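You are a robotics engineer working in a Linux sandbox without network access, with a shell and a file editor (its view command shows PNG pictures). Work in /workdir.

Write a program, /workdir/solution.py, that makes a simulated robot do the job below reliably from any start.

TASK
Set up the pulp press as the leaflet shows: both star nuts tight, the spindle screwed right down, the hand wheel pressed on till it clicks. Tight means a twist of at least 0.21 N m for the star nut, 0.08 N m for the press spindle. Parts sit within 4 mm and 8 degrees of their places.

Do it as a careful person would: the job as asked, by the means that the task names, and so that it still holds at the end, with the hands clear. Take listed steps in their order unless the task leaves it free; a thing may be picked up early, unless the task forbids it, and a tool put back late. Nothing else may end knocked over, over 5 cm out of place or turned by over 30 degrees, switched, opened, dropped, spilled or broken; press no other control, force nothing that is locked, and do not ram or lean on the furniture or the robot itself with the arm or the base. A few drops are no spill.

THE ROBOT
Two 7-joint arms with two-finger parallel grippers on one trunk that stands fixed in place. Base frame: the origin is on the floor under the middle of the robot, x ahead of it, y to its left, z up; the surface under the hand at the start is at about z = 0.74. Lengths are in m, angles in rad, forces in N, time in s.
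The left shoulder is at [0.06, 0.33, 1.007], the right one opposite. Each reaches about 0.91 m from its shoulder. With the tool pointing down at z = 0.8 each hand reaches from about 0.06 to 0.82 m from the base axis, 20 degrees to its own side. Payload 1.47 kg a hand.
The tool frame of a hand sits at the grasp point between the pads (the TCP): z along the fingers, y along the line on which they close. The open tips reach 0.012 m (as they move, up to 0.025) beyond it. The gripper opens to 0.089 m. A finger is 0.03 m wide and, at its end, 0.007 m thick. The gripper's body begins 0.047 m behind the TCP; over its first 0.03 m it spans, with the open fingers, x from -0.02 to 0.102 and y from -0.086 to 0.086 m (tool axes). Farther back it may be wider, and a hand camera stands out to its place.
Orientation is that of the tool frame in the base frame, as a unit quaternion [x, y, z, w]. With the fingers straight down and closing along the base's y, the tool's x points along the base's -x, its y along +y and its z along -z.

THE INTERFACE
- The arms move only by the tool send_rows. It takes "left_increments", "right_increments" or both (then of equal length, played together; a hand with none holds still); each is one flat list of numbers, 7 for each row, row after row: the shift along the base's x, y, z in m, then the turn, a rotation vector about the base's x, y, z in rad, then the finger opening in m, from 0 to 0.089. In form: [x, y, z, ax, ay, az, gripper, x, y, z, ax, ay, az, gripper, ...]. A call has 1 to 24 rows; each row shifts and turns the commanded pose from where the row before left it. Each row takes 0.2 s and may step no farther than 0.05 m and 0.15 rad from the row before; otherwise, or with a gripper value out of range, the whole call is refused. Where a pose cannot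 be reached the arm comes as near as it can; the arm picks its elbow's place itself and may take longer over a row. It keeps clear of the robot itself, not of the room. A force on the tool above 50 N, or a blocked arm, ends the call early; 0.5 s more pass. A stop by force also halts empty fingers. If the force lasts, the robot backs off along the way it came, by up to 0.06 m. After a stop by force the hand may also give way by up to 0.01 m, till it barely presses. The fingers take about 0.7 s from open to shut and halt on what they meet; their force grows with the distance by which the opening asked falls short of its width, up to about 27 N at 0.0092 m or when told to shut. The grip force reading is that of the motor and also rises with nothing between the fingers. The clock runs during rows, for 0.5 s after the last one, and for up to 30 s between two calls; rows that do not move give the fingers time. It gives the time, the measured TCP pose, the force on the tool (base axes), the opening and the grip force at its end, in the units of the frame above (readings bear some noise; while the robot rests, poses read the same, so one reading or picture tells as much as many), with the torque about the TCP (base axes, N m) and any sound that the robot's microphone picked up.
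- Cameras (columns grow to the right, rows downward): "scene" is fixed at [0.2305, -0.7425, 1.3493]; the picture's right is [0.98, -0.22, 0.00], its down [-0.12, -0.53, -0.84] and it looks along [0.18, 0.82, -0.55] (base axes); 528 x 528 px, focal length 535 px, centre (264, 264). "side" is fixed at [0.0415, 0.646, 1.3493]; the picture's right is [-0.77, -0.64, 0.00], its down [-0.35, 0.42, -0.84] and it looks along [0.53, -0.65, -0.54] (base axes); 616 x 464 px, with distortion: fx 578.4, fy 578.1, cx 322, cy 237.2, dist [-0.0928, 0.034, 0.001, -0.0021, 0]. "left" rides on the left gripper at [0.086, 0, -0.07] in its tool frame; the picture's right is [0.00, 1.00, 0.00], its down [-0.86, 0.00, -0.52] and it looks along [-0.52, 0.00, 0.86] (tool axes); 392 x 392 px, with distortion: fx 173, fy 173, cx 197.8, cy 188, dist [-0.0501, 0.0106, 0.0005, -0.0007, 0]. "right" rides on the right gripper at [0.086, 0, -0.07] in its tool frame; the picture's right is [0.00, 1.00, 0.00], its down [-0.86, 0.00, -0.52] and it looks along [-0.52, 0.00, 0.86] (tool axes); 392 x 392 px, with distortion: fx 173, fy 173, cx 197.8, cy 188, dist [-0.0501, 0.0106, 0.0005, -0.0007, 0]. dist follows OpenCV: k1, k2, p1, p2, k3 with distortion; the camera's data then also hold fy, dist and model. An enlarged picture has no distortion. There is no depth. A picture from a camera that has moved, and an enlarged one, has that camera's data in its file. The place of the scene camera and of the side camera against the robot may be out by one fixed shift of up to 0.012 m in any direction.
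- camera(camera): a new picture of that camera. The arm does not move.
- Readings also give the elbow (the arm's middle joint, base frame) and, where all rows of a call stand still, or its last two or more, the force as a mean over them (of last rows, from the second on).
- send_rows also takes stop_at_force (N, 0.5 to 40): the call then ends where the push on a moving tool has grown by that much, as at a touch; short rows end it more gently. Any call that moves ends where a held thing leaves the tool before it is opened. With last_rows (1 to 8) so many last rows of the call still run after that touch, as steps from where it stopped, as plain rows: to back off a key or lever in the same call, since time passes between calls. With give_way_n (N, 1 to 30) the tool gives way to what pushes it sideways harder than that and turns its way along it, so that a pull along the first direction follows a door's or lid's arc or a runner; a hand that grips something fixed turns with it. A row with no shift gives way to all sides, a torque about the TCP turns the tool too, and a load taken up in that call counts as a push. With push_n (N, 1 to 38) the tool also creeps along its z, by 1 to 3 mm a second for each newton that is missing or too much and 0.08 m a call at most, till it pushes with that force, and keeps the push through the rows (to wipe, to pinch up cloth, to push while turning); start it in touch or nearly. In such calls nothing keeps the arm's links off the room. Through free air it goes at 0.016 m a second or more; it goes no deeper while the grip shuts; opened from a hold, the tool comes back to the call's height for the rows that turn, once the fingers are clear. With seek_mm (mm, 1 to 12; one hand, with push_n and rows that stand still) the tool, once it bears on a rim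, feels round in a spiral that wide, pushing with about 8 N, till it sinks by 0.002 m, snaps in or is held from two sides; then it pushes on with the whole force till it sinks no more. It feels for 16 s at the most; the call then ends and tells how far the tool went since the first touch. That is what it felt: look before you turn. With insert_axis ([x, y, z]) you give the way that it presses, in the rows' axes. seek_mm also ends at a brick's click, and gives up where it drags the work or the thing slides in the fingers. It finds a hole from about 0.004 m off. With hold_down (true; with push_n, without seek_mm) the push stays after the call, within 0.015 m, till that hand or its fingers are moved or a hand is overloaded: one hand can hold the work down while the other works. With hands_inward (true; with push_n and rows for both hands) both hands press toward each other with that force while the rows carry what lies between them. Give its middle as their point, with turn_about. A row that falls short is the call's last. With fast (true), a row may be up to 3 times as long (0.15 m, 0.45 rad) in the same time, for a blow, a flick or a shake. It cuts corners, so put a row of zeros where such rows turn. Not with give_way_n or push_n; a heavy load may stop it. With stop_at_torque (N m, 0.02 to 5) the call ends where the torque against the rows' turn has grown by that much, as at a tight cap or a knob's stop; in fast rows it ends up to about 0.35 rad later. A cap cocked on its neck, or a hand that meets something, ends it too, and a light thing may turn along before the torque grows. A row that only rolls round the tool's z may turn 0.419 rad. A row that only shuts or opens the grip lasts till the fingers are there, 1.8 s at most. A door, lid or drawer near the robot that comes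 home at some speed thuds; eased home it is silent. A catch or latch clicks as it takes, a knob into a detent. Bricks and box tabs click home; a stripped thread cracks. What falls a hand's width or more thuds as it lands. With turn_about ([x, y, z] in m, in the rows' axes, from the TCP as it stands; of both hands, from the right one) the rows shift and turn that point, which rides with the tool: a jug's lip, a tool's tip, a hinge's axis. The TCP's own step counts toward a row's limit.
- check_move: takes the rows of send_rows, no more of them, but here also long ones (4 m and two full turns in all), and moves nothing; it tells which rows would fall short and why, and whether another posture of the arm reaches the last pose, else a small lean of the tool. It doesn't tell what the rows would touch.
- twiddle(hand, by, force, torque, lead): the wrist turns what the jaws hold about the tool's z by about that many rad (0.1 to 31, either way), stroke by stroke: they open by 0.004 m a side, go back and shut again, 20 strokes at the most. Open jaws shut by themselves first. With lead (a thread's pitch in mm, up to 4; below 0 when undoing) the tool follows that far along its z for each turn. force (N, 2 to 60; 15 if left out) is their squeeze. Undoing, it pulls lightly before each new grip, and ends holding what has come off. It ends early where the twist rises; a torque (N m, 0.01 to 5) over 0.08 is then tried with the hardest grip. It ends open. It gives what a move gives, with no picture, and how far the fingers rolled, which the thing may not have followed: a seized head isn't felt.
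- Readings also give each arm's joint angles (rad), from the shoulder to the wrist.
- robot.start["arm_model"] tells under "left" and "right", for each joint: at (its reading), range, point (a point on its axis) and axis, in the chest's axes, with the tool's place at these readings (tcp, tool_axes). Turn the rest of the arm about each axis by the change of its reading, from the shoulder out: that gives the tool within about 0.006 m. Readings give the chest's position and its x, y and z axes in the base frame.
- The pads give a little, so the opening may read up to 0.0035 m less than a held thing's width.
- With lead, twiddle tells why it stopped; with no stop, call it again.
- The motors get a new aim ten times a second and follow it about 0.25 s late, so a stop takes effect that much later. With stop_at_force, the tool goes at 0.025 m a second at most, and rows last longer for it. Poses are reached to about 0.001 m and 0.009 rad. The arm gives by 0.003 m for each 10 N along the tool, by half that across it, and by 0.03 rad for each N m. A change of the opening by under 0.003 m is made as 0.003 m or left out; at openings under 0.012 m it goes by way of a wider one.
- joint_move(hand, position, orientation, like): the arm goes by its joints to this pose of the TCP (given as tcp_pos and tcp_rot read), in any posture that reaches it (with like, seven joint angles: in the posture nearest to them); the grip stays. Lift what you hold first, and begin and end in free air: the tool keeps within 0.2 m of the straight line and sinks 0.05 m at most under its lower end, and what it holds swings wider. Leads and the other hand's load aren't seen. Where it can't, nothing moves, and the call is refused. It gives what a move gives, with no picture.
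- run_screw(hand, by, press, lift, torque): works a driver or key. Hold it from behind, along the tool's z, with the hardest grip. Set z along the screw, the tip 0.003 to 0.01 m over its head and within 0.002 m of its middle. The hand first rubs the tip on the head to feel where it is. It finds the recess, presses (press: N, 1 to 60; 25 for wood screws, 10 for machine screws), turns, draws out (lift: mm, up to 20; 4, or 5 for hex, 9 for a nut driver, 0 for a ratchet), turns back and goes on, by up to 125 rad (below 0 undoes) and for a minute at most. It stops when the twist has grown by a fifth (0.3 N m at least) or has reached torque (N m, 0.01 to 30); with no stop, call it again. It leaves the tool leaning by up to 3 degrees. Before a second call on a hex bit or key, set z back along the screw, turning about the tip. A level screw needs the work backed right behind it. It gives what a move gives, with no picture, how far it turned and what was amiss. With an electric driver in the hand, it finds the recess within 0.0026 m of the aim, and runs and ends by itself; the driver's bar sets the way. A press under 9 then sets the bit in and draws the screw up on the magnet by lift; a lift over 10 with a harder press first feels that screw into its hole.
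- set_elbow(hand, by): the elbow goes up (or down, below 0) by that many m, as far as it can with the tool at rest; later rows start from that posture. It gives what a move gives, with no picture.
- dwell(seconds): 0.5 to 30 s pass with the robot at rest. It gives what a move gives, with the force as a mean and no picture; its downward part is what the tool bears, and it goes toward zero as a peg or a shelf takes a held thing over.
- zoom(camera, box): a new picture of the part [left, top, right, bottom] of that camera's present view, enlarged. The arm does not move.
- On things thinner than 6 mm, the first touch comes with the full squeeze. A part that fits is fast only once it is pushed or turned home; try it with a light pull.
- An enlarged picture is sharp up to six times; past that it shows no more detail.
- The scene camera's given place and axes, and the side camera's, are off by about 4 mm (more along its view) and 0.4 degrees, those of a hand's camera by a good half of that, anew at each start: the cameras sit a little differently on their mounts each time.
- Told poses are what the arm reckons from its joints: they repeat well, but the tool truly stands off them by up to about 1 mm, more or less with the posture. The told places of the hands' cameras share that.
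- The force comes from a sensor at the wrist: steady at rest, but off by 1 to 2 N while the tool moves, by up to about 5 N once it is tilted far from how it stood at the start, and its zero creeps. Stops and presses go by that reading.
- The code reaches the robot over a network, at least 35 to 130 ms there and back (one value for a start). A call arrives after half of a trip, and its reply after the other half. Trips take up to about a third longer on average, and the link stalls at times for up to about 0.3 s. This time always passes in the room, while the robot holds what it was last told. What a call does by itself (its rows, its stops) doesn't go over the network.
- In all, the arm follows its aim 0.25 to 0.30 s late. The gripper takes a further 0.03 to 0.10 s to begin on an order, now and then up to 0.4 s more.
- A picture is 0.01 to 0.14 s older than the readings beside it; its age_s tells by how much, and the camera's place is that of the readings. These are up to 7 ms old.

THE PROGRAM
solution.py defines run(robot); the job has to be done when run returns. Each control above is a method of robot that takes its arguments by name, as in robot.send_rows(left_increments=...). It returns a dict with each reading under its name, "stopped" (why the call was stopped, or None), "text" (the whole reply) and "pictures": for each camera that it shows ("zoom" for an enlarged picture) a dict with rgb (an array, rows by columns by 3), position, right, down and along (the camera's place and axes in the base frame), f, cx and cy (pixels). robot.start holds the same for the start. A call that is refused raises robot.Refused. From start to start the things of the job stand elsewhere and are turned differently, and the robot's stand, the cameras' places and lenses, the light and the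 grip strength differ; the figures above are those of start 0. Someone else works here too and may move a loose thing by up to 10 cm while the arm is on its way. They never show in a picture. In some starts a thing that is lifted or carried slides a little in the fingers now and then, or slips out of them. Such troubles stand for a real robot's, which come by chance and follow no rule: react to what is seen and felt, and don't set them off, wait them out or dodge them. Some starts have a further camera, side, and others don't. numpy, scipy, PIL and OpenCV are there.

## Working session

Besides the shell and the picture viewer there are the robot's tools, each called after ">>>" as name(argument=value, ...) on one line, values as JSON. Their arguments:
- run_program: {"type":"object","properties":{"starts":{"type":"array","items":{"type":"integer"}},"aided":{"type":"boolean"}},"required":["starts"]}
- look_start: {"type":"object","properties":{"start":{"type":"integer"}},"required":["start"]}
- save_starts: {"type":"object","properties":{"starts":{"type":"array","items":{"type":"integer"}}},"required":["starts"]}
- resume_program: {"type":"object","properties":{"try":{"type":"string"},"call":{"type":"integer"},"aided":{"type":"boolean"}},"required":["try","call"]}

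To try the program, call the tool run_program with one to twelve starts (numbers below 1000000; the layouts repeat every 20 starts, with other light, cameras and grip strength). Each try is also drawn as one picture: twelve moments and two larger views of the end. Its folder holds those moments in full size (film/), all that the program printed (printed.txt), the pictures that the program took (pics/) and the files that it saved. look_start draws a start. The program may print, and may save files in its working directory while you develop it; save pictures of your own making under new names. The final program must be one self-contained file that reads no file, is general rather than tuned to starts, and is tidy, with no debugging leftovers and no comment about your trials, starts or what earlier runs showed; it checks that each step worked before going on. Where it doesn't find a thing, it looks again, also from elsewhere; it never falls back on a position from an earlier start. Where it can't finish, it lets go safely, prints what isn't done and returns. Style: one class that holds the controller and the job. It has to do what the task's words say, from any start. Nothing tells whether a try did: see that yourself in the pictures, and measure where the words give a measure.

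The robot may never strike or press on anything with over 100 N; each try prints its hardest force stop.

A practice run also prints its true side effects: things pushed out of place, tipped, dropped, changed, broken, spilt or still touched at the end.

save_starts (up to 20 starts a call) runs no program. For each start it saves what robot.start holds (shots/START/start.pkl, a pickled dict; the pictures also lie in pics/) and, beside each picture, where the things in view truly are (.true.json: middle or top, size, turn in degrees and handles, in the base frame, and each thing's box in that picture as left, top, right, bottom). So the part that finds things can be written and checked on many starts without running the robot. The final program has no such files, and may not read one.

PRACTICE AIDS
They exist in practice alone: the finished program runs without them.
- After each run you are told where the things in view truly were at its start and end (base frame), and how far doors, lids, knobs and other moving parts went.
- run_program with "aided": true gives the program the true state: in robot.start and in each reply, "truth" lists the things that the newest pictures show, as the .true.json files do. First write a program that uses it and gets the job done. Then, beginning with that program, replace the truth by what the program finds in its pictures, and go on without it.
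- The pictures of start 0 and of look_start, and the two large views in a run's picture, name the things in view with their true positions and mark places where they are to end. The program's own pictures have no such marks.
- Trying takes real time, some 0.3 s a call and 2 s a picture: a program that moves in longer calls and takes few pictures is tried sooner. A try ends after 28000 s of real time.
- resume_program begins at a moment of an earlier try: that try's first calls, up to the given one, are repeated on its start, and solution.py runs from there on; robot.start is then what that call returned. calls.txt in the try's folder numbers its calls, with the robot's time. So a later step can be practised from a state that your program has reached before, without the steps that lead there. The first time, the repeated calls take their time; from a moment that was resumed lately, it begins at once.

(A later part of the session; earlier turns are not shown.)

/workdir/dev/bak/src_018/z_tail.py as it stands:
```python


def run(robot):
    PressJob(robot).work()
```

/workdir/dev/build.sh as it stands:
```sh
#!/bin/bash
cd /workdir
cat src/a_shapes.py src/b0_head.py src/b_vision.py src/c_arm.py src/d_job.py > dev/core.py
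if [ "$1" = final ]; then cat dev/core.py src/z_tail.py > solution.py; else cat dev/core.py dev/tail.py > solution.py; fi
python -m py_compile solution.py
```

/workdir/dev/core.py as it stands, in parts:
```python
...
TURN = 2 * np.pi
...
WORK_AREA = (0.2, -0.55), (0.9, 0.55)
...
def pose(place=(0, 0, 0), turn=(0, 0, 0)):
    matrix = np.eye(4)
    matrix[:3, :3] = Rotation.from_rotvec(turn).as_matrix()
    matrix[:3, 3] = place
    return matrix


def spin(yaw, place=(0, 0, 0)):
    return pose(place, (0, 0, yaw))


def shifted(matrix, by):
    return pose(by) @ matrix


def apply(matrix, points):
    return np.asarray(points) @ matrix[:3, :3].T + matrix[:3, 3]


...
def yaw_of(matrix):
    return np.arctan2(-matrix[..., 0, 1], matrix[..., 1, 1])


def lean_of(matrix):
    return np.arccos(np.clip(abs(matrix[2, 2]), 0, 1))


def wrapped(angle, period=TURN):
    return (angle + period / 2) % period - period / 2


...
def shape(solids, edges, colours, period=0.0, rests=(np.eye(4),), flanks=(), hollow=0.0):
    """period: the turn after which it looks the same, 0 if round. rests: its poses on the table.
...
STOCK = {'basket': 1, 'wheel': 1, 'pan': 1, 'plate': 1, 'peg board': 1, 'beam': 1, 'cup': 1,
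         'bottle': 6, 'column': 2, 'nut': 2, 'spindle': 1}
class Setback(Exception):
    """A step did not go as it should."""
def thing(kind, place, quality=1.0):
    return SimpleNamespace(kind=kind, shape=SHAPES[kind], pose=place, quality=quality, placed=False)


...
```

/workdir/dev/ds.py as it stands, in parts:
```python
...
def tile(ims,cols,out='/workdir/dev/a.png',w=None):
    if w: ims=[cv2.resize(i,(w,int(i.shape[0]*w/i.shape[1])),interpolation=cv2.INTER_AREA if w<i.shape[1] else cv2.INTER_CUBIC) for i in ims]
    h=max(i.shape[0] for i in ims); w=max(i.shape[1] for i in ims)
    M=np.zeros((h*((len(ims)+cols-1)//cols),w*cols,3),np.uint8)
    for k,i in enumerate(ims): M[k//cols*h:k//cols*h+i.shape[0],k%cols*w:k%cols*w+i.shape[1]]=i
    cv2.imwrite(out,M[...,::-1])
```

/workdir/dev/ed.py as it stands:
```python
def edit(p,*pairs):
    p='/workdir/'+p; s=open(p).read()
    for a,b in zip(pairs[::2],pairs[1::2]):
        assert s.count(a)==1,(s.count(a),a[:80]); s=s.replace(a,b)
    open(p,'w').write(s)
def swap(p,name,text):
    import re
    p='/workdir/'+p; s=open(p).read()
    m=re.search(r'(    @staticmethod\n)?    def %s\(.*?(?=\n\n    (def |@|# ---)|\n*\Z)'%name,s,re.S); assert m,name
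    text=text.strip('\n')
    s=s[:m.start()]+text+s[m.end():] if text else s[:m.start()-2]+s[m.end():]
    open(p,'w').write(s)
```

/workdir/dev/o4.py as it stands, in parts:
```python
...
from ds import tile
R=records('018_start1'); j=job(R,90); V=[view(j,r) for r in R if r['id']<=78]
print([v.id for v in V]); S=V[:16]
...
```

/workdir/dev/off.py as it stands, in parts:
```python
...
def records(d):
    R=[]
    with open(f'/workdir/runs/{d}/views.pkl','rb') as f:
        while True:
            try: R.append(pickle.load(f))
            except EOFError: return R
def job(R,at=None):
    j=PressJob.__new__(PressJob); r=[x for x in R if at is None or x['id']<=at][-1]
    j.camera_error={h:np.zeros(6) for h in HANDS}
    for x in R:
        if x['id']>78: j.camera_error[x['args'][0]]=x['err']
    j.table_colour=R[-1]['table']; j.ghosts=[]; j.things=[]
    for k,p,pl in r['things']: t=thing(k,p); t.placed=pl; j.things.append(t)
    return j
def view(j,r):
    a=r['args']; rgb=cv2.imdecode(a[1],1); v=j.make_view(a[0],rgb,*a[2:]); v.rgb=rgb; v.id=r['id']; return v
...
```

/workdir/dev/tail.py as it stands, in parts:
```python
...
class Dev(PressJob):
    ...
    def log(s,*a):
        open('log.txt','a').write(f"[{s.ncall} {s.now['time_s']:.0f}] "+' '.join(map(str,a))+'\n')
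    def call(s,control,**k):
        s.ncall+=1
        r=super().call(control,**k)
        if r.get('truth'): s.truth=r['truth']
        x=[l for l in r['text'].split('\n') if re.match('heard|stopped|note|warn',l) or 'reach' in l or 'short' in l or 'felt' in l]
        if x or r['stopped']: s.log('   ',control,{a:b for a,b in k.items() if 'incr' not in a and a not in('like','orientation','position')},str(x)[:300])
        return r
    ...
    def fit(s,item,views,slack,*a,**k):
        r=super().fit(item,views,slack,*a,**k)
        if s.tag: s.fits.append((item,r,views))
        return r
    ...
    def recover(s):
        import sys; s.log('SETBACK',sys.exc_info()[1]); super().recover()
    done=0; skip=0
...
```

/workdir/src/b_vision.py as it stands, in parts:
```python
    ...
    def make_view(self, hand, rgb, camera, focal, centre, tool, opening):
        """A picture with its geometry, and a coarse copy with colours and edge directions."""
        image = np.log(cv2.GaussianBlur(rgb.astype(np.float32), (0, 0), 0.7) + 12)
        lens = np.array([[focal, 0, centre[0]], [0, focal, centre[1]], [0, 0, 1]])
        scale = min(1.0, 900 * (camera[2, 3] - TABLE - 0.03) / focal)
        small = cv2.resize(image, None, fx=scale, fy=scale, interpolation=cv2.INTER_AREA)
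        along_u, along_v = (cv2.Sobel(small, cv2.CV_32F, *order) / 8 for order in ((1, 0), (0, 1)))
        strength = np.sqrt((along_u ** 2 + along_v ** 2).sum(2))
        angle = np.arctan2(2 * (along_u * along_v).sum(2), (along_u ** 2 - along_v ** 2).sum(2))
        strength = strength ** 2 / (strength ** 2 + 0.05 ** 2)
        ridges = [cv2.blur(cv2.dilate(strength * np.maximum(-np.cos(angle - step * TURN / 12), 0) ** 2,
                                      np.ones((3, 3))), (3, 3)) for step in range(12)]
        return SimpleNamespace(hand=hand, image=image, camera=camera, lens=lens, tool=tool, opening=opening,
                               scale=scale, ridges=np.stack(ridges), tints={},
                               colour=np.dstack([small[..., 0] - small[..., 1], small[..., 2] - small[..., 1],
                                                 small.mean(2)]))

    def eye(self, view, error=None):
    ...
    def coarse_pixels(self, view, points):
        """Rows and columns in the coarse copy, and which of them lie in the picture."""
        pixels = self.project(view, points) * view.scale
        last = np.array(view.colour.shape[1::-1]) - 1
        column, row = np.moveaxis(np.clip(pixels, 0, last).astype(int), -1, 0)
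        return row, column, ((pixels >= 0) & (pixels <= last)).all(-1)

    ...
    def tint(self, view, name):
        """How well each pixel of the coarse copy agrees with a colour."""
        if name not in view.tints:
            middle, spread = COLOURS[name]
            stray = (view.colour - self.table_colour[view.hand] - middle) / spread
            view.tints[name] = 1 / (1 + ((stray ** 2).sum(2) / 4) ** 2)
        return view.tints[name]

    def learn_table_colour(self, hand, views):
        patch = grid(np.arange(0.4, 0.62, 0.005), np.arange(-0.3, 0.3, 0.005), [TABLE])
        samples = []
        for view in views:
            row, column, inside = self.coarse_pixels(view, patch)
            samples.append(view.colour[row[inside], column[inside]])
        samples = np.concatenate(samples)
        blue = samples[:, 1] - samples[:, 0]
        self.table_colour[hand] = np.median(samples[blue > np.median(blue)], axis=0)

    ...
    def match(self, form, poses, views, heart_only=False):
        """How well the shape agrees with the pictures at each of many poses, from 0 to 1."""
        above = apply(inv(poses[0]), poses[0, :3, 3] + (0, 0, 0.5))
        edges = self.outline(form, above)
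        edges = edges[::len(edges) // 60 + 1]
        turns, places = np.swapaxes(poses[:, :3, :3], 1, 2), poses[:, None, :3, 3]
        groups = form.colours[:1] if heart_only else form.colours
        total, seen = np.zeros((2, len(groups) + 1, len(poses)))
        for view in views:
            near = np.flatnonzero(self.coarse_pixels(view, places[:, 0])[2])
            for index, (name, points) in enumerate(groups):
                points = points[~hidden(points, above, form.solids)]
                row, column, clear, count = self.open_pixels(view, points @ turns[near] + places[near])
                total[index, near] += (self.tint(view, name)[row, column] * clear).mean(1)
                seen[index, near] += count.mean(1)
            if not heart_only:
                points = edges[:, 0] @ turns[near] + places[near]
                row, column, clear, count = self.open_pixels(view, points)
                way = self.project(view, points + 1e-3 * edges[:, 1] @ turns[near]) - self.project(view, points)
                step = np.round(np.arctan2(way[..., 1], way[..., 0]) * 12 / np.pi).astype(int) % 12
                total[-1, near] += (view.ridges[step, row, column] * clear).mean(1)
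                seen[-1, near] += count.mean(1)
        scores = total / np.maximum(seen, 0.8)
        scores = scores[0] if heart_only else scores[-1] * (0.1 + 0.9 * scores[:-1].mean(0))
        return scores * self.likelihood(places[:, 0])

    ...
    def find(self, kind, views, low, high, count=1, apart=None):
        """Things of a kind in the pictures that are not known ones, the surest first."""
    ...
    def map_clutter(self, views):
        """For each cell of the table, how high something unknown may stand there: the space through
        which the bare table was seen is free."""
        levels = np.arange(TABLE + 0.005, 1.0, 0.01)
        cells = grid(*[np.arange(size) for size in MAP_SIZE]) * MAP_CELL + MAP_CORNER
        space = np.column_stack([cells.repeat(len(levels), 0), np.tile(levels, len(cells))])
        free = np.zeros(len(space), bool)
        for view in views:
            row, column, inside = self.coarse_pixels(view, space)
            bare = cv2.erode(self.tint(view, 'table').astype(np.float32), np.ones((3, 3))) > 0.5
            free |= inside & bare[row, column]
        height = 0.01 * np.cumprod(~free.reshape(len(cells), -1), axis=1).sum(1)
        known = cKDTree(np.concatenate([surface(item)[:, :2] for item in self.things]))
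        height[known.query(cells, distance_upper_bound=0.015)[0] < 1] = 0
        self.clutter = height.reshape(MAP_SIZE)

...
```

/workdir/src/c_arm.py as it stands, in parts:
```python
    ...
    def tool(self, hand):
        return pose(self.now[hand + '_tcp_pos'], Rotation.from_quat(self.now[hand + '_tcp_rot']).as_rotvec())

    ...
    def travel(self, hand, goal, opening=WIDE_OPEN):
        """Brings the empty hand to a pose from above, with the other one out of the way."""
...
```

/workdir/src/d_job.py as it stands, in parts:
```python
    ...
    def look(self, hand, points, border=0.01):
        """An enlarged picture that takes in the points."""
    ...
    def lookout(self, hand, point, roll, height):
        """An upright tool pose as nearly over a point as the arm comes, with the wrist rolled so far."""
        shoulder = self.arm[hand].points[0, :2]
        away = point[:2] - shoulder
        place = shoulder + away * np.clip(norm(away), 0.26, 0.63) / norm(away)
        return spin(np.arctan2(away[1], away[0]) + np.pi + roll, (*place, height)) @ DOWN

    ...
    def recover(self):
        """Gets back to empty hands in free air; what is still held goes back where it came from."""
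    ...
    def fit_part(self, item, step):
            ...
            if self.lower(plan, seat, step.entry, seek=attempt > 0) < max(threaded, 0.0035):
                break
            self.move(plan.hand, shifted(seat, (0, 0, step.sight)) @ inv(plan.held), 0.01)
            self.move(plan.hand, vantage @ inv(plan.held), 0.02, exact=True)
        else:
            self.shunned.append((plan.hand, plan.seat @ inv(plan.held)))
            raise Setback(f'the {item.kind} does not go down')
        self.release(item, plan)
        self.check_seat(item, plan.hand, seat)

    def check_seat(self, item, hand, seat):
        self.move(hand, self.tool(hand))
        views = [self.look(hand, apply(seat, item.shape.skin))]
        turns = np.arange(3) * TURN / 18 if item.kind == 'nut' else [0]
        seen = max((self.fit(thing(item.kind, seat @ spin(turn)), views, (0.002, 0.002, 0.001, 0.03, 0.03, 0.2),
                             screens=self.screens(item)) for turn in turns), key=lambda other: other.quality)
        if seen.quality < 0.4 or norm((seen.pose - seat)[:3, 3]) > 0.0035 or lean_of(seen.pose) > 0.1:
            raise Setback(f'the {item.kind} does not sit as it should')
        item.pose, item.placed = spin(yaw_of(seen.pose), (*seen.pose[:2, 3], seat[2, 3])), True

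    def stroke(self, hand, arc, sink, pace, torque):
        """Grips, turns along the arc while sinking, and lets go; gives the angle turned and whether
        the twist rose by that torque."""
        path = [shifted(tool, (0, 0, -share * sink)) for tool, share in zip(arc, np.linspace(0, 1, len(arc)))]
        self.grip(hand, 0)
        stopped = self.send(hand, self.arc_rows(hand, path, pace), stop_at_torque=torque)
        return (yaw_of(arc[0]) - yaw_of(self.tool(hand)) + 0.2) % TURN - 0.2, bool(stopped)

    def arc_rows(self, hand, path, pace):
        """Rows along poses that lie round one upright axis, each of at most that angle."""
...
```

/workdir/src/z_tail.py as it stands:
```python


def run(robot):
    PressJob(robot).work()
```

```bash
cd /workdir/dev; python - <<'EOF'
from ed import *
swap('src/d_job.py','check_seat','''
    def check_seat(self, item, hand, seat):
        """Looks from two sides whether a part that was let go sits on its seat."""
        points, middle = apply(seat, item.shape.skin), seat[:3, 3]
        views = [self.look(hand, points)]
        roll = wrapped(yaw_of(self.tool(hand)) - yaw_of(self.lookout(hand, middle, 0, 1)))
        self.travel(hand, self.lookout(hand, middle, roll - 2.2 * np.sign(roll), max(0.96, middle[2] + 0.08)))
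        views.append(self.look(hand, points))
        guesses = [seat @ spin(turn) for turn in np.arange(3) * TURN / 18] if item.kind == 'nut' else [seat]
        guesses += [shifted(guess, (0, 0, 0.004)) for guess in guesses]
        seen = max((self.fit(thing(item.kind, guess), views, (0.003, 0.003, 0.003, 0.05, 0.05, 0.2),
                             screens=self.screens(item)) for guess in guesses), key=lambda other: other.quality)
        miss = seen.pose[:3, 3] - middle
        if seen.quality > 0.4:
            item.pose = seen.pose
        if seen.quality < 0.4 or norm(miss[:2]) > 0.003 or miss[2] > 0.003 or lean_of(seen.pose) > 0.1:
            raise Setback(f'the {item.kind} does not sit as it should')
        item.pose, item.placed = spin(yaw_of(seen.pose), (*seen.pose[:2, 3], middle[2])), True
''')
edit('dev/tail.py',"import sys; s.log('SETBACK',sys.exc_info()[1]); super().recover()","import sys; s.log('SETBACK',str(sys.exc_info()[1])[:90]); super().recover()",
"str(x)[:300])","re.sub('; the commanded.*|the force on the tool changed by as much as was asked','',str(x))[:200])")
EOF
./build.sh
```

```text
(no output)
```

>>> run_program(starts=[6,7,8,9,10,11,12,13,14,15,16,17], aided=true)

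```text
start 6: the simulator could not run this start; take another

start 7: the simulator could not run this start; take another

start 8: the simulator could not run this start; take another

start 9: the simulator could not run this start; take another

start 10: the simulator could not run this start; take another

start 11: the simulator could not run this start; take another

start 12: the simulator could not run this start; take another

start 13: the simulator could not run this start; take another

start 14: the program did not end by itself; ended at 40 s after 42 calls; force stops 0; side effects: none; picture: runs/019_start14/film.png
truly, at the start (base frame, m): press stand middle [0.495, 0.104, 0.824], turned -176.0 degrees; catch cup middle [0.278, 0.353, 0.76], turned -92.0 degrees; spouted pan middle [0.574, 0.319, 0.752], turned 104.0 degrees; pulp basket middle [0.427, 0.281, 0.77], turned -111.0 degrees; pressing plate middle [0.3, 0.256, 0.755], turned -89.0 degrees; press column middle [0.616, -0.11, 0.793], turned -110.0 degrees; press column middle [0.56, -0.09, 0.793], turned -110.0 degrees; press beam middle [0.299, 0.096, 0.749], turned -98.0 degrees; star nut middle [0.378, -0.055, 0.749], turned 92.0 degrees; star nut middle [0.277, -0.115, 0.749], turned -26.0 degrees; press spindle middle [0.431, -0.121, 0.752], turned 28.0 degrees; hand wheel middle [0.402, -0.158, 0.748], turned -59.0 degrees; ginger shot bottle middle [0.46, -0.245, 0.78], turned -85.0 degrees; kale shot bottle middle [0.38, -0.245, 0.78], turned -95.0 degrees; beet shot bottle middle [0.54, -0.245, 0.78], turned -75.0 degrees; pear shot bottle middle [0.46, -0.32, 0.78], turned -90.0 degrees
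truly, at the end (base frame, m): press stand middle [0.495, 0.104, 0.824], turned -176.0 degrees; catch cup middle [0.278, 0.353, 0.76], turned -92.0 degrees; spouted pan middle [0.574, 0.319, 0.752], turned 104.0 degrees; pulp basket middle [0.427, 0.281, 0.77], turned -111.0 degrees; pressing plate middle [0.3, 0.256, 0.755], turned -89.0 degrees; press column middle [0.616, -0.11, 0.793], turned -110.0 degrees; press column middle [0.56, -0.09, 0.793], turned -110.0 degrees; press beam middle [0.299, 0.096, 0.749], turned -98.0 degrees; star nut middle [0.378, -0.055, 0.749], turned 92.0 degrees; star nut middle [0.277, -0.115, 0.749], turned -26.0 degrees; press spindle middle [0.431, -0.121, 0.752], turned 28.0 degrees; hand wheel middle [0.402, -0.158, 0.748], turned -59.0 degrees; carrot shot bottle middle [0.38, -0.32, 0.78], turned -100.0 degrees; shot rack middle [0.47, -0.48, 0.757], turned -90.0 degrees; peg board middle [0.56, -0.09, 0.76], turned -110.0 degrees; kale shot bottle middle [0.38, -0.245, 0.78], turned -95.0 degrees

start 15: the simulator could not run this start; take another

start 16: the simulator could not run this start; take another

start 17: the simulator could not run this start; take another
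```

```bash
cd /workdir; ls runs | grep 019; ls -la runs/019_start14 | head; cat runs/019_start14/printed.txt runs/019_start14/log.txt 2>/dev/null | tail; tail -3 runs/019_start14/calls.txt; free -m; df -h /workdir /tmp | cat; du -sh runs; cat /sys/fs/cgroup/memory.events /sys/fs/cgroup/memory.peak /sys/fs/cgroup/memory.max 2>/dev/null; ps aux --sort=-rss | head -5 | cut -c1-150
```

```text
019_start10
019_start11
019_start12
019_start13
019_start14
019_start15
019_start16
019_start17
019_start6
019_start7
019_start8
019_start9
total 4736
drwxr-xr-x  4 agent agent    4096 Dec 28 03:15 .
drwxr-xr-x 56 agent agent    4096 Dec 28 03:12 ..
-rw-r--r--  1 agent agent     756 Jan  1  1970 calls.txt
drwxr-xr-x  2 agent agent    4096 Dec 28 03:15 film
-rw-r--r--  1 agent agent  989035 Jan  1  1970 film.png
drwxr-xr-x  2 agent agent    4096 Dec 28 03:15 pics
-rw-r--r--  1 agent agent       0 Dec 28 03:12 printed.txt
-rw-r--r--  1 agent agent   76542 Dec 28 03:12 solution.py
-rw-r--r--  1 agent agent 3759181 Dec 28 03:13 views.pkl
40 39.9 s send_rows
41 40.0 s zoom
42 40.1 s zoom
               total        used        free      shared  buff/cache   available
Mem:            3984         356        3664          13         176        3628
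Swap:              0           0           0
Filesystem      Size  Used Avail Use% Mounted on
/dev/vda        252G  2.7G   79G   4% /
/dev/vda        252G  2.7G   79G   4% /
1.2G	runs
USER       PID %CPU %MEM    VSZ   RSS TTY      STAT START   TIME COMMAND
root         1  0.4  0.3  65756 13652 ?        S<Ll Dec27   1:11 /process_api --firecracker-init --addr 0.0.0.0:2024 --max-ws-buffer-size 32768 --bloc
agent    24571  0.0  0.1   7112  4220 ?        R    03:31   0:00 ps aux --sort=-rss
agent      444  0.0  0.0   6172  3412 ?        Ss   Dec27   0:00 bash /dev/fd/3
```

```bash
cd /workdir/dev; export OMP_NUM_THREADS=1; cat > o5.py <<'EOF'
from off import *
import resource,time
m=lambda:resource.getrusage(resource.RUSAGE_SELF).ru_maxrss//1024
print('import',m())
R=[r for r in records('018_start1') if r['id']<=90]; j=job(R,90); print(m()); V=[view(j,r) for r in R if r['id']<=78]; print('views',m(),V[0].image.shape,V[0].ridges.shape,V[0].ridges.dtype,V[0].colour.dtype)
j.things=[]; t=time.time(); j.things=j.find('stand',V[:16],*WORK_AREA); print('stand',m(),time.time()-t)
for k,c in STOCK.items(): j.things+=j.find(k,V,*WORK_AREA,c); print(k,m(),round(time.time()-t),end='; ')
j.map_clutter(V); print('clutter',m(),time.time()-t,[x.dtype for x in V[0].tints.values()][:1])
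EOF
python o5.py
```

```text
import 78
110
views 332 (392, 392, 3) (12, 392, 392) float32 float32
stand 626 5.879246234893799
basket 626 7; wheel 626 8; pan 626 12; plate 626 13; peg board 772 21; beam 772 24; cup 772 26; bottle 772 28; column 772 32; nut 772 33; spindle 832 51; clutter 832 51.99839115142822 [dtype('float64')]
```

```bash
cd /workdir/dev; export OMP_NUM_THREADS=1; python - <<'EOF'
from ed import *
edit('src/b_vision.py',
"""        ridges = [cv2.blur(cv2.dilate(strength * np.maximum(-np.cos(angle - step * TURN / 12), 0) ** 2,
                                      np.ones((3, 3))), (3, 3)) for step in range(12)]
        return SimpleNamespace(hand=hand, image=image, camera=camera, lens=lens, tool=tool, opening=opening,
                               scale=scale, ridges=np.stack(ridges), tints={},
                               colour=np.dstack([small[..., 0] - small[..., 1], small[..., 2] - small[..., 1],
                                                 small.mean(2)]))
""","""        ridges = [np.uint8(255 * strength * np.maximum(-np.cos(angle - step * TURN / 12), 0) ** 2)
                  for step in range(12)]
        ridges = np.stack([cv2.blur(cv2.dilate(ridge, np.ones((3, 3))), (3, 3)) for ridge in ridges])
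        colour = np.dstack([small[..., 0] - small[..., 1], small[..., 2] - small[..., 1], small.mean(2)])
        return SimpleNamespace(hand=hand, image=image, camera=camera, lens=lens, tool=tool, opening=opening,
                               scale=scale, ridges=ridges, colour=colour.astype(np.float16), tints={})
""",
'''"""How well each pixel of the coarse copy agrees with a colour."""''','''"""How well each pixel of the coarse copy agrees with a colour, from 0 to 255."""''',
"view.tints[name] = 1 / (1 + ((stray ** 2).sum(2) / 4) ** 2)","view.tints[name] = np.uint8(255 / (1 + ((stray ** 2).sum(2) / 4) ** 2))",
"samples = np.concatenate(samples)\n","samples = np.concatenate(samples, dtype=float)\n",
"scores = total / np.maximum(seen, 0.8)","scores = total / 255 / np.maximum(seen, 0.8)",
"bare = cv2.erode(self.tint(view, 'table').astype(np.float32), np.ones((3, 3))) > 0.5","bare = cv2.erode(self.tint(view, 'table'), np.ones((3, 3))) > 127",
"""        above = apply(inv(poses[0]), poses[0, :3, 3] + (0, 0, 0.5))
""","""        if len(poses) > 2000:
            return np.concatenate([self.match(form, some, views, heart_only) for some in np.array_split(poses, 8)])
        above = apply(inv(poses[0]), poses[0, :3, 3] + (0, 0, 0.5))
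""",
"""        space = np.column_stack([cells.repeat(len(levels), 0), np.tile(levels, len(cells))])
        free = np.zeros(len(space), bool)
        for view in views:
            row, column, inside = self.coarse_pixels(view, space)
""","""        free = np.zeros((len(levels), len(cells)), bool)
        for view in views:
""",
"""            free |= inside & bare[row, column]
        height = 0.01 * np.cumprod(~free.reshape(len(cells), -1), axis=1).sum(1)""","""            for layer, level in zip(free, levels):
                row, column, inside = self.coarse_pixels(view, np.insert(cells, 2, level, axis=1))
                layer |= inside & bare[row, column]
        height = 0.01 * np.cumprod(~free, axis=0).sum(0)""")
EOF
./build.sh; python o5.py
```

```text
import 79
110
views 208 (392, 392, 3) (12, 392, 392) uint8 float16
stand 232 7.20934271812439
basket 239 9; wheel 246 10; pan 247 15; plate 249 17; peg board 251 26; beam 254 30; cup 254 33; bottle 254 35; column 254 39; nut 259 41; spindle 264 66; clutter 264 67.25511384010315 [dtype('uint8')]
```

>>> run_program(starts=[6,7,8,9,10,11,12], aided=true)

```text
start 6: the program ran to its end; ended at 1642 s after 1027 calls; force stops 0; side effects: none; picture: runs/020_start6/film.png
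truly, at the start (base frame, m): press stand middle [0.686, 0.025, 0.824], turned -160.0 degrees; catch cup middle [0.465, 0.265, 0.76], turned -98.0 degrees; spouted pan middle [0.744, 0.235, 0.752], turned 61.0 degrees; pulp basket middle [0.574, 0.25, 0.77], turned -106.0 degrees; pressing plate middle [0.507, 0.082, 0.755], turned -88.0 degrees; press column middle [0.742, -0.164, 0.793], turned -76.0 degrees; press column middle [0.684, -0.178, 0.793], turned -76.0 degrees; press beam middle [0.422, -0.023, 0.749], turned -97.0 degrees; star nut middle [0.532, -0.145, 0.749], turned 112.0 degrees; star nut middle [0.471, -0.203, 0.749], turned 156.0 degrees; press spindle middle [0.61, -0.212, 0.762], turned 64.0 degrees; hand wheel middle [0.55, -0.225, 0.748], turned 90.0 degrees; kale shot bottle middle [0.53, -0.345, 0.78], turned -95.0 degrees; ginger shot bottle middle [0.61, -0.345, 0.78], turned -85.0 degrees; carrot shot bottle middle [0.53, -0.42, 0.78], turned -100.0 degrees; peg board middle [0.684, -0.178, 0.76], turned -76.0 degrees
truly, at the end (base frame, m): press stand middle [0.686, 0.026, 0.824], turned -160.0 degrees; catch cup middle [0.667, 0.08, 0.765], turned 57.0 degrees; spouted pan middle [0.692, 0.011, 0.802], turned -159.0 degrees; pulp basket middle [0.697, -0.003, 0.824], turned 140.0 degrees; pressing plate middle [0.698, -0.002, 0.849], turned -142.0 degrees; press column middle [0.765, 0.023, 0.833], turned -70.0 degrees; press column middle [0.628, -0.027, 0.833], turned -56.0 degrees; press beam middle [0.697, -0.002, 0.885], turned 20.0 degrees; star nut middle [0.765, 0.023, 0.901], turned 160.0 degrees; star nut middle [0.628, -0.027, 0.901], turned -179.0 degrees; press spindle middle [0.697, -0.002, 0.898], turned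 -170.0 degrees; hand wheel middle [0.697, -0.002, 0.927], turned 58.0 degrees; carrot shot bottle middle [0.53, -0.42, 0.78], turned -100.0 degrees; kale shot bottle middle [0.53, -0.345, 0.78], turned -95.0 degrees
beam: the beam does not sit as it should
wheel: the hand wheel did not click
The press is set up.

start 7: the program ran to its end; ended at 1432 s after 870 calls; force stops 0; side effects: none; picture: runs/020_start7/film.png
truly, at the start (base frame, m): press stand middle [0.551, 0.079, 0.824], turned -91.0 degrees; catch cup middle [0.371, 0.306, 0.76], turned -124.0 degrees; spouted pan middle [0.611, 0.279, 0.752], turned 84.0 degrees; pulp basket middle [0.474, 0.254, 0.77], turned -93.0 degrees; pressing plate middle [0.358, 0.2, 0.755], turned -88.0 degrees; press column middle [0.645, -0.14, 0.793], turned -108.0 degrees; press column middle [0.589, -0.121, 0.793], turned -108.0 degrees; press beam middle [0.346, 0.055, 0.749], turned -98.0 degrees; star nut middle [0.454, -0.1, 0.749], turned 165.0 degrees; star nut middle [0.351, -0.113, 0.749], turned 70.0 degrees; press spindle middle [0.555, -0.049, 0.752], turned 86.0 degrees; hand wheel middle [0.392, -0.208, 0.748], turned 23.0 degrees; kale shot bottle middle [0.43, -0.295, 0.78], turned -95.0 degrees; ginger shot bottle middle [0.51, -0.295, 0.78], turned -85.0 degrees; peg board middle [0.589, -0.121, 0.76], turned -108.0 degrees; beet shot bottle middle [0.59, -0.295, 0.78], turned -75.0 degrees
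truly, at the end (base frame, m): press stand middle [0.55, 0.08, 0.824], turned -90.0 degrees; catch cup middle [0.494, 0.081, 0.765], turned -124.0 degrees; spouted pan middle [0.564, 0.079, 0.802], turned -91.0 degrees; pulp basket middle [0.58, 0.079, 0.824], turned -167.0 degrees; pressing plate middle [0.582, 0.079, 0.849], turned 77.0 degrees; press column middle [0.579, 0.154, 0.833], turned -70.0 degrees; press column middle [0.579, 0.007, 0.833], turned 20.0 degrees; press beam middle [0.58, 0.08, 0.885], turned 90.0 degrees; star nut middle [0.579, 0.007, 0.901], turned -112.0 degrees; star nut middle [0.579, 0.153, 0.901], turned 33.0 degrees; press spindle middle [0.422, -0.029, 0.752], turned 28.0 degrees; hand wheel middle [0.392, -0.208, 0.748], turned 23.0 degrees; carrot shot bottle middle [0.43, -0.37, 0.78], turned -100.0 degrees; kale shot bottle middle [0.43, -0.295, 0.78], turned -95.0 degrees; pear shot bottle middle [0.51, -0.37, 0.78], turned -90.0 degrees; shot rack middle [0.52, -0.53, 0.757], turned -90.0 degrees
basket: the basket has moved
plate: the left hand did not get there (stopped in row 6 (left hand): the held thing left the tool; the commanded pose is now the measured one)
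spindle: the beam is not where it was
spindle: the beam is not where it was
spindle: the beam is not where it was
spindle: the beam is not where it was
spindle: the beam is not where it was
spindle: the beam is not where it was
spindle: the beam is not where it was
Not done: spindle, wheel

start 8: the program ran to its end; ended at 1041 s after 630 calls; force stops 0; side effects: none; picture: runs/020_start8/film.png
truly, at the start (base frame, m): press stand middle [0.517, 0.023, 0.824], turned -101.0 degrees; catch cup middle [0.303, 0.252, 0.76], turned -141.0 degrees; spouted pan middle [0.579, 0.228, 0.752], turned 175.0 degrees; pulp basket middle [0.405, 0.237, 0.77], turned -89.0 degrees; pressing plate middle [0.285, 0.161, 0.755], turned 96.0 degrees; press column middle [0.605, -0.162, 0.793], turned -101.0 degrees; press column middle [0.546, -0.151, 0.793], turned -101.0 degrees; press beam middle [0.301, -0.032, 0.749], turned -104.0 degrees; star nut middle [0.406, -0.115, 0.749], turned 89.0 degrees; star nut middle [0.407, -0.289, 0.749], turned 101.0 degrees; press spindle middle [0.508, -0.108, 0.755], turned 67.0 degrees; hand wheel middle [0.36, -0.223, 0.748], turned -91.0 degrees; kale shot bottle middle [0.38, -0.345, 0.78], turned -95.0 degrees; ginger shot bottle middle [0.46, -0.345, 0.78], turned -85.0 degrees; beet shot bottle middle [0.54, -0.345, 0.78], turned -75.0 degrees; peg board middle [0.546, -0.151, 0.76], turned -101.0 degrees
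truly, at the end (base frame, m): press stand middle [0.517, 0.023, 0.824], turned -101.0 degrees; catch cup middle [0.463, 0.034, 0.765], turned -108.0 degrees; spouted pan middle [0.532, 0.02, 0.802], turned -102.0 degrees; pulp basket middle [0.546, 0.016, 0.824], turned -10.0 degrees; pressing plate middle [0.547, 0.016, 0.849], turned -21.0 degrees; press column middle [0.532, -0.054, 0.833], turned -143.0 degrees; press column middle [0.56, 0.089, 0.833], turned -130.0 degrees; press beam middle [0.546, 0.017, 0.885], turned -101.0 degrees; star nut middle [0.532, -0.054, 0.901], turned 145.0 degrees; star nut middle [0.559, 0.089, 0.901], turned -122.0 degrees; press spindle middle [0.546, 0.016, 0.916], turned -77.0 degrees; hand wheel middle [0.36, -0.223, 0.748], turned -91.0 degrees; carrot shot bottle middle [0.38, -0.42, 0.78], turned -100.0 degrees; kale shot bottle middle [0.38, -0.345, 0.78], turned -95.0 degrees; pear shot bottle middle [0.46, -0.42, 0.78], turned -90.0 degrees; ginger shot bottle middle [0.46, -0.345, 0.78], turned -85.0 degrees
pan: the left hand does not hold the part
spindle: the spindle is not between the fingers
spindle: the spindle is not between the fingers
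spindle: the spindle is not between the fingers
spindle: the spindle is not between the fingers
spindle: the spindle is not between the fingers
spindle: the spindle is not between the fingers
spindle: the spindle is not between the fingers
Not done: spindle, wheel

start 9: the program ran to its end; ended at 1045 s after 675 calls; force stops 0; side effects: none; picture: runs/020_start9/film.png
truly, at the start (base frame, m): press stand middle [0.54, 0.017, 0.824], turned -87.0 degrees; catch cup middle [0.369, 0.266, 0.76], turned 6.0 degrees; spouted pan middle [0.626, 0.211, 0.752], turned -176.0 degrees; pulp basket middle [0.453, 0.195, 0.77], turned -95.0 degrees; pressing plate middle [0.352, 0.169, 0.755], turned -97.0 degrees; press column middle [0.669, -0.196, 0.793], turned -112.0 degrees; press column middle [0.613, -0.174, 0.793], turned -112.0 degrees; press beam middle [0.33, -0.078, 0.749], turned -92.0 degrees; star nut middle [0.401, -0.04, 0.749], turned 120.0 degrees; star nut middle [0.346, -0.212, 0.749], turned -93.0 degrees; press spindle middle [0.558, -0.151, 0.783], turned 68.0 degrees; hand wheel middle [0.461, -0.221, 0.748], turned 16.0 degrees; kale shot bottle middle [0.43, -0.345, 0.78], turned -95.0 degrees; ginger shot bottle middle [0.51, -0.345, 0.78], turned -85.0 degrees; carrot shot bottle middle [0.43, -0.42, 0.78], turned -100.0 degrees; pear shot bottle middle [0.51, -0.42, 0.78], turned -90.0 degrees
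truly, at the end (base frame, m): press stand middle [0.54, 0.017, 0.824], turned -87.0 degrees; catch cup middle [0.483, 0.016, 0.765], turned 8.0 degrees; spouted pan middle [0.555, 0.017, 0.802], turned -86.0 degrees; pulp basket middle [0.57, 0.018, 0.824], turned 43.0 degrees; pressing plate middle [0.571, 0.017, 0.849], turned 71.0 degrees; press column middle [0.573, -0.054, 0.833], turned -139.0 degrees; press column middle [0.566, 0.091, 0.833], turned -50.0 degrees; press beam middle [0.57, 0.019, 0.885], turned 93.0 degrees; star nut middle [0.565, 0.092, 0.901], turned 160.0 degrees; star nut middle [0.572, -0.054, 0.901], turned -49.0 degrees; press spindle middle [0.57, 0.019, 0.898], turned 115.0 degrees; hand wheel middle [0.57, 0.019, 0.927], turned 80.0 degrees; carrot shot bottle middle [0.43, -0.42, 0.78], turned -100.0 degrees; kale shot bottle middle [0.43, -0.345, 0.78], turned -95.0 degrees; pear shot bottle middle [0.51, -0.42, 0.78], turned -90.0 degrees; ginger shot bottle middle [0.51, -0.345, 0.78], turned -85.0 degrees
pan: the pan does not sit as it should
The press is set up.

start 10: the program ran to its end; ended at 1637 s after 1054 calls; force stops 0; side effects: none; picture: runs/020_start10/film.png
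truly, at the start (base frame, m): press stand middle [0.436, 0.043, 0.824], turned 8.0 degrees; catch cup middle [0.591, 0.115, 0.76], turned 89.0 degrees; spouted pan middle [0.472, 0.235, 0.752], turned -169.0 degrees; pulp basket middle [0.355, 0.22, 0.77], turned -90.0 degrees; pressing plate middle [0.245, 0.149, 0.755], turned 176.0 degrees; press column middle [0.525, -0.145, 0.793], turned -90.0 degrees; press column middle [0.465, -0.145, 0.793], turned -90.0 degrees; press beam middle [0.238, -0.024, 0.749], turned -77.0 degrees; star nut middle [0.329, -0.112, 0.749], turned -177.0 degrees; star nut middle [0.321, -0.194, 0.749], turned 162.0 degrees; press spindle middle [0.5, -0.077, 0.752], turned 59.0 degrees; hand wheel middle [0.463, -0.259, 0.748], turned 100.0 degrees; peg board middle [0.465, -0.145, 0.76], turned -90.0 degrees; ginger shot bottle middle [0.41, -0.345, 0.78], turned -85.0 degrees; beet shot bottle middle [0.49, -0.345, 0.78], turned -75.0 degrees; kale shot bottle middle [0.33, -0.345, 0.78], turned -95.0 degrees
truly, at the end (base frame, m): press stand middle [0.435, 0.044, 0.824], turned 8.0 degrees; catch cup middle [0.443, -0.011, 0.765], turned 37.0 degrees; spouted pan middle [0.434, 0.059, 0.802], turned 8.0 degrees; pulp basket middle [0.432, 0.074, 0.824], turned 127.0 degrees; pressing plate middle [0.432, 0.075, 0.849], turned -117.0 degrees; press column middle [0.359, 0.064, 0.833], turned -173.0 degrees; press column middle [0.504, 0.083, 0.833], turned -106.0 degrees; press beam middle [0.431, 0.072, 0.885], turned 8.0 degrees; star nut middle [0.359, 0.063, 0.901], turned 16.0 degrees; star nut middle [0.504, 0.083, 0.901], turned 105.0 degrees; press spindle middle [0.431, 0.072, 0.898], turned -91.0 degrees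; hand wheel middle [0.431, 0.072, 0.927], turned -12.0 degrees; carrot shot bottle middle [0.33, -0.42, 0.78], turned -100.0 degrees; kale shot bottle middle [0.33, -0.345, 0.78], turned -95.0 degrees; pear shot bottle middle [0.41, -0.42, 0.78], turned -90.0 degrees; ginger shot bottle middle [0.41, -0.345, 0.78], turned -85.0 degrees
column: the right hand did not get there (stopped in row 5 (right hand): the held thing left the tool; the commanded pose is now the measured one)
beam: the left hand did not get there (stopped in row 10 (left hand): the force on the tool changed by as much as was asked; the commanded pose now lies on the row's line, as far along as the tool got)
beam: the beam does not sit as it should
beam: the beam does not sit as it should
beam: the beam does not sit as it should
spindle: the beam is not where it was
spindle: the beam is not where it was
spindle: the beam is not where it was
spindle: the beam is not where it was
spindle: the beam is not where it was
spindle: the beam is not where it was
The press is set up.

start 11: the program ran to its end; ended at 700 s after 504 calls; force stops 0; side effects: none; picture: runs/020_start11/film.png
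truly, at the start (base frame, m): press stand middle [0.453, -0.08, 0.824], turned -90.0 degrees; catch cup middle [0.284, 0.097, 0.76], turned -14.0 degrees; spouted pan middle [0.559, 0.115, 0.752], turned 32.0 degrees; pulp basket middle [0.411, 0.088, 0.77], turned -90.0 degrees; pressing plate middle [0.608, -0.05, 0.755], turned 114.0 degrees; press column middle [0.611, -0.246, 0.793], turned -91.0 degrees; press column middle [0.551, -0.245, 0.793], turned -91.0 degrees; press beam middle [0.304, -0.04, 0.749], turned 104.0 degrees; star nut middle [0.368, -0.231, 0.749], turned 77.0 degrees; star nut middle [0.291, -0.256, 0.749], turned -79.0 degrees; press spindle middle [0.529, -0.194, 0.752], turned 80.0 degrees; hand wheel middle [0.387, -0.318, 0.748], turned -173.0 degrees; kale shot bottle middle [0.38, -0.445, 0.78], turned -95.0 degrees; ginger shot bottle middle [0.46, -0.445, 0.78], turned -85.0 degrees; carrot shot bottle middle [0.38, -0.52, 0.78], turned -100.0 degrees; beet shot bottle middle [0.54, -0.445, 0.78], turned -75.0 degrees
truly, at the end (base frame, m): press stand middle [0.453, -0.08, 0.824], turned -90.0 degrees; catch cup middle [0.396, -0.08, 0.765], turned -149.0 degrees; spouted pan middle [0.468, -0.081, 0.802], turned -89.0 degrees; pulp basket middle [0.483, -0.081, 0.824], turned 135.0 degrees; pressing plate middle [0.482, -0.081, 0.849], turned 53.0 degrees; press column middle [0.482, -0.007, 0.833], turned -151.0 degrees; press column middle [0.482, -0.152, 0.833], turned -152.0 degrees; press beam middle [0.483, -0.081, 0.901], turned -90.0 degrees; star nut middle [0.368, -0.231, 0.749], turned 77.0 degrees; star nut middle [0.291, -0.256, 0.749], turned -79.0 degrees; press spindle middle [0.529, -0.194, 0.752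], turned 80.0 degrees; hand wheel middle [0.387, -0.318, 0.748], turned -173.0 degrees; kale shot bottle middle [0.38, -0.445, 0.78], turned -95.0 degrees; carrot shot bottle middle [0.38, -0.52, 0.78], turned -100.0 degrees; ginger shot bottle middle [0.46, -0.445, 0.78], turned -85.0 degrees; pear shot bottle middle [0.46, -0.52, 0.78], turned -90.0 degrees
beam: the beam does not sit as it should
beam: the beam is not where it seemed to be
beam: the beam is not to be seen
beam: the beam is not to be seen
beam: the beam is not to be seen
beam: the beam is not to be seen
beam: the beam is not to be seen
Not done: beam, nut, nut, spindle, wheel

start 12: the program ran to its end; ended at 1165 s after 704 calls; force stops 0; side effects: none; picture: runs/020_start12/film.png
truly, at the start (base frame, m): press stand middle [0.408, -0.005, 0.824], turned -90.0 degrees; catch cup middle [0.235, 0.256, 0.76], turned -92.0 degrees; spouted pan middle [0.541, 0.188, 0.752], turned -50.0 degrees; pulp basket middle [0.355, 0.22, 0.77], turned -90.0 degrees; pressing plate middle [0.25, 0.16, 0.755], turned -93.0 degrees; press column middle [0.546, -0.176, 0.793], turned -99.0 degrees; press column middle [0.487, -0.167, 0.793], turned -99.0 degrees; press beam middle [0.249, -0.002, 0.749], turned -87.0 degrees; star nut middle [0.312, -0.16, 0.749], turned 96.0 degrees; star nut middle [0.341, -0.264, 0.749], turned 67.0 degrees; press spindle middle [0.395, -0.192, 0.753], turned -125.0 degrees; hand wheel middle [0.232, -0.252, 0.748], turned 87.0 degrees; peg board middle [0.487, -0.167, 0.76], turned -99.0 degrees; ginger shot bottle middle [0.41, -0.345, 0.78], turned -85.0 degrees; beet shot bottle middle [0.49, -0.345, 0.78], turned -75.0 degrees; kale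 shot bottle middle [0.33, -0.345, 0.78], turned -95.0 degrees
truly, at the end (base frame, m): press stand middle [0.408, -0.006, 0.824], turned -90.0 degrees; catch cup middle [0.35, -0.006, 0.765], turned 105.0 degrees; spouted pan middle [0.423, -0.006, 0.802], turned -91.0 degrees; pulp basket middle [0.438, -0.007, 0.824], turned 165.0 degrees; pressing plate middle [0.438, -0.007, 0.849], turned -108.0 degrees; press column middle [0.437, 0.068, 0.833], turned 142.0 degrees; press column middle [0.437, -0.079, 0.833], turned -15.0 degrees; press beam middle [0.438, -0.006, 0.885], turned -90.0 degrees; star nut middle [0.437, 0.067, 0.901], turned 41.0 degrees; star nut middle [0.437, -0.079, 0.901], turned 36.0 degrees; press spindle middle [0.438, -0.006, 0.898], turned 12.0 degrees; hand wheel middle [0.438, -0.006, 0.927], turned 12.0 degrees; carrot shot bottle middle [0.33, -0.42, 0.78], turned -100.0 degrees; kale shot bottle middle [0.33, -0.345, 0.78], turned -95.0 degrees; pear shot bottle middle [0.41, -0.42, 0.78], turned -90.0 degrees; ginger shot bottle middle [0.41, -0.345, 0.78], turned -85.0 degrees
cup: the left hand does not hold the part
The press is set up.
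```

```bash
cd /workdir; for n in 6 10 11; do echo "== $n"; sed -n '/STEP beam/,/STEP nut/p' runs/020_start$n/log.txt | grep -v "look\|width" | cut -c1-165 | head -24; done
```

```text
== 6
[279 430] STEP beam
[279 430] PICK beam left w 0.0279 tilt 17 17 cost 1.8 [ 0.4218 -0.0232  0.74  ] -> [ 0.6964 -0.0029  0.876 ]
[297 457] load beam q 0.98 [0.6807 0.0454 0.9369] d [ 1.5  0.8 -0. ] rot [-0.2  0.2  0. ] off [-0.3  0.4  0.4] tilt 0
[298 457] seat rods q 0.84 [ 0.696  -0.0024  0.74  ] d [-0.4  0.5  0. ] rot [0.  0.  0.1] off [ 0.2 -0.1  0. ] tilt 0
[302 463]     send_rows {'stop_at_force': 7} ["stopped in row 12 (left hand): 
[302 463] lower False  miss [ 0.2 -0.1  9.7] F [0.1, -0.3, -1.1]
[310 472] check beam q 0.90 [ 0.6969 -0.0025  0.8857] d [ 0.8 -0.1  9.7] rot [ 1.6 -4.5 -0.3] off [0.1 0.2 0.2] tilt 5
[310 472] SETBACK the beam does not sit as it should
[321 487] PICK beam right w 0.0279 tilt 13 9 cost 0.6 [ 0.6974 -0.0034  0.8857] -> [ 0.6964 -0.0029  0.876 ]
[336 504] load beam q 0.94 [ 0.7134 -0.0491  0.9385] d [ 0.5 -0.2  0.5] rot [ 0.   0.4 -0.2] off [ 0.4 -0.1 -0. ] tilt 1
[337 504] seat rods q 0.90 [ 0.6962 -0.0024  0.74  ] d [-0.1  0.5  0. ] rot [0.  0.  0.1] off [ 0.4 -0.1  0. ] tilt 0
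[341 511] lower True  miss [0.5 0.5 0.4] F [-2.9, -1.8, 3.6]
[350 521] check beam q 0.95 [ 0.697  -0.0024  0.8763] d [ 0.8 -0.1  0.3] rot [ 0.7  0.3 -0.1] off [ 0.1 -0.5  0.8] tilt 0
[350 521] STEP nut
== 10
[266 400] STEP beam
[266 400] PICK beam left w 0.0279 tilt 0 0 cost 0.4 [ 0.2384 -0.0244  0.74  ] -> [0.4321 0.0734 0.876 ]
[274 412]     send_rows {'stop_at_force': 10} ["stopped in row 10 (left hand): 
[274 412] SETBACK the left hand did not get there (stopped in row 10 (left hand): the force on the tool chan
[303 453] PICK beam left w 0.0279 tilt 0 0 cost 1.5 [ 0.2229 -0.0868  0.74  ] -> [0.4321 0.0734 0.876 ]
[319 478] load beam q 0.94 [0.4255 0.1224 0.9378] d [ 0.3 -0.5 -0.3] rot [ 0.1  0.1 -0.1] off [ 0.5 -0.6  1.3] tilt 0
[320 478] seat rods q 0.79 [0.4319 0.0718 0.74  ] d [-0.2 -1.6  0. ] rot [ 0.   0.  -0.3] off [-0.3  0.1  0. ] tilt 0
[324 485]     send_rows {'stop_at_force': 7} ["stopped in row 11 (left hand): 
[324 485] lower False  miss [ 0.6 -0.4 10.5] F [1.3, -1.6, -4.5]
[332 494] check beam q 0.93 [0.4325 0.0711 0.8865] d [ 0.5 -0.7 10.5] rot [ 0.2 -4.8  0. ] off [-0.3  0.1  1. ] tilt 5
[332 494] SETBACK the beam does not sit as it should
[342 504] PICK beam left w 0.0279 tilt 5 0 cost 0.1 [0.4324 0.0709 0.8865] -> [0.4321 0.0734 0.876 ]
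[357 521] load beam q 0.90 [0.4261 0.1227 0.9382] d [ 0.6 -0.5  0.3] rot [ 0.2 -0.1  0. ] off [ 0.1 -0.4  0.7] tilt 0
[358 521] seat rods q 0.53 [0.432  0.0732 0.74  ] d [-0.1 -0.2  0. ] rot [ 0.  0. -0.] off [-0.1  1.5  0. ] tilt 0
[362 528]     send_rows {'stop_at_force': 7} ["stopped in row 11 (left hand): 
[362 528] lower False  miss [-0.2 -0.9 10.8] F [0.1, -1.7, -2.3]
[370 536] check beam q 0.91 [0.4312 0.0723 0.8863] d [-0.8 -1.  10.3] rot [-0.9  4.8 -0.1] off [-0.  -0.6  0.7] tilt 5
[370 536] SETBACK the beam does not sit as it should
[380 547] PICK beam left w 0.0279 tilt 5 0 cost 0.1 [0.4312 0.0722 0.8863] -> [0.4321 0.0734 0.876 ]
[395 563] load beam q 0.90 [0.4252 0.123  0.9377] d [-0.2 -0.6  0.6] rot [ 0.1  0.3 -0.1] off [-0.7 -0.1  1.2] tilt 0
[396 563] seat rods q 0.48 [0.4321 0.0734 0.74  ] d [ 0. -0.  0.] rot [ 0.  0. -0.] off [0.  1.6 0. ] tilt 0
[400 569]     send_rows {'stop_at_force': 7} ["stopped in row 11 (left hand): 
[400 569] lower False  miss [-0.5 -0.9 12.4] F [-1.5, -2.6, -1.5]
[408 578] check beam q 0.39 [0.4329 0.0736 0.8787] d [0.8 0.2 2.7] rot [ 0.5 -2.4 -0.6] off [ 0.5  0.5 -8.8] tilt 5
== 11
[246 386] STEP beam
[246 386] PICK beam right w 0.0279 tilt 0 0 cost 0.6 [ 0.3038 -0.0395  0.74  ] -> [ 0.4816 -0.0806  0.876 ]
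[262 412] load beam q 0.84 [ 0.4313 -0.0817  0.9371] d [-0.9 -0.6 -1.6] rot [-0.4 -0.3 -0.2] off [-0.8 -0.6  0.6] tilt 1
[263 412] seat rods q 0.79 [ 0.4814 -0.0809  0.74  ] d [-0.2 -0.3  0. ] rot [0. 0. 0.] off [-0.6 -0.8  0. ] tilt 0
[267 420]     send_rows {'stop_at_force': 7} ["stopped in row 10 (right hand): 
[267 420] lower False  miss [ 0.6 -0.8 16.8] F [0.5, 0.3, -1.4]
[275 429] check beam q 0.41 [ 0.4834 -0.0805  0.8801] d [2.  0.4 4.1] rot [-0.9  0.7  0. ] off [  0.6   0.7 -11.4] tilt 0
[275 429] SETBACK the beam does not sit as it should
[294 454] SETBACK the beam is not where it seemed to be
[335 496] SETBACK the beam is not to be seen
[377 544] SETBACK the beam is not to be seen
[419 597] SETBACK the beam is not to be seen
[461 643] SETBACK the beam is not to be seen
[503 694] SETBACK the beam is not to be seen
[504 700] END real 942
```

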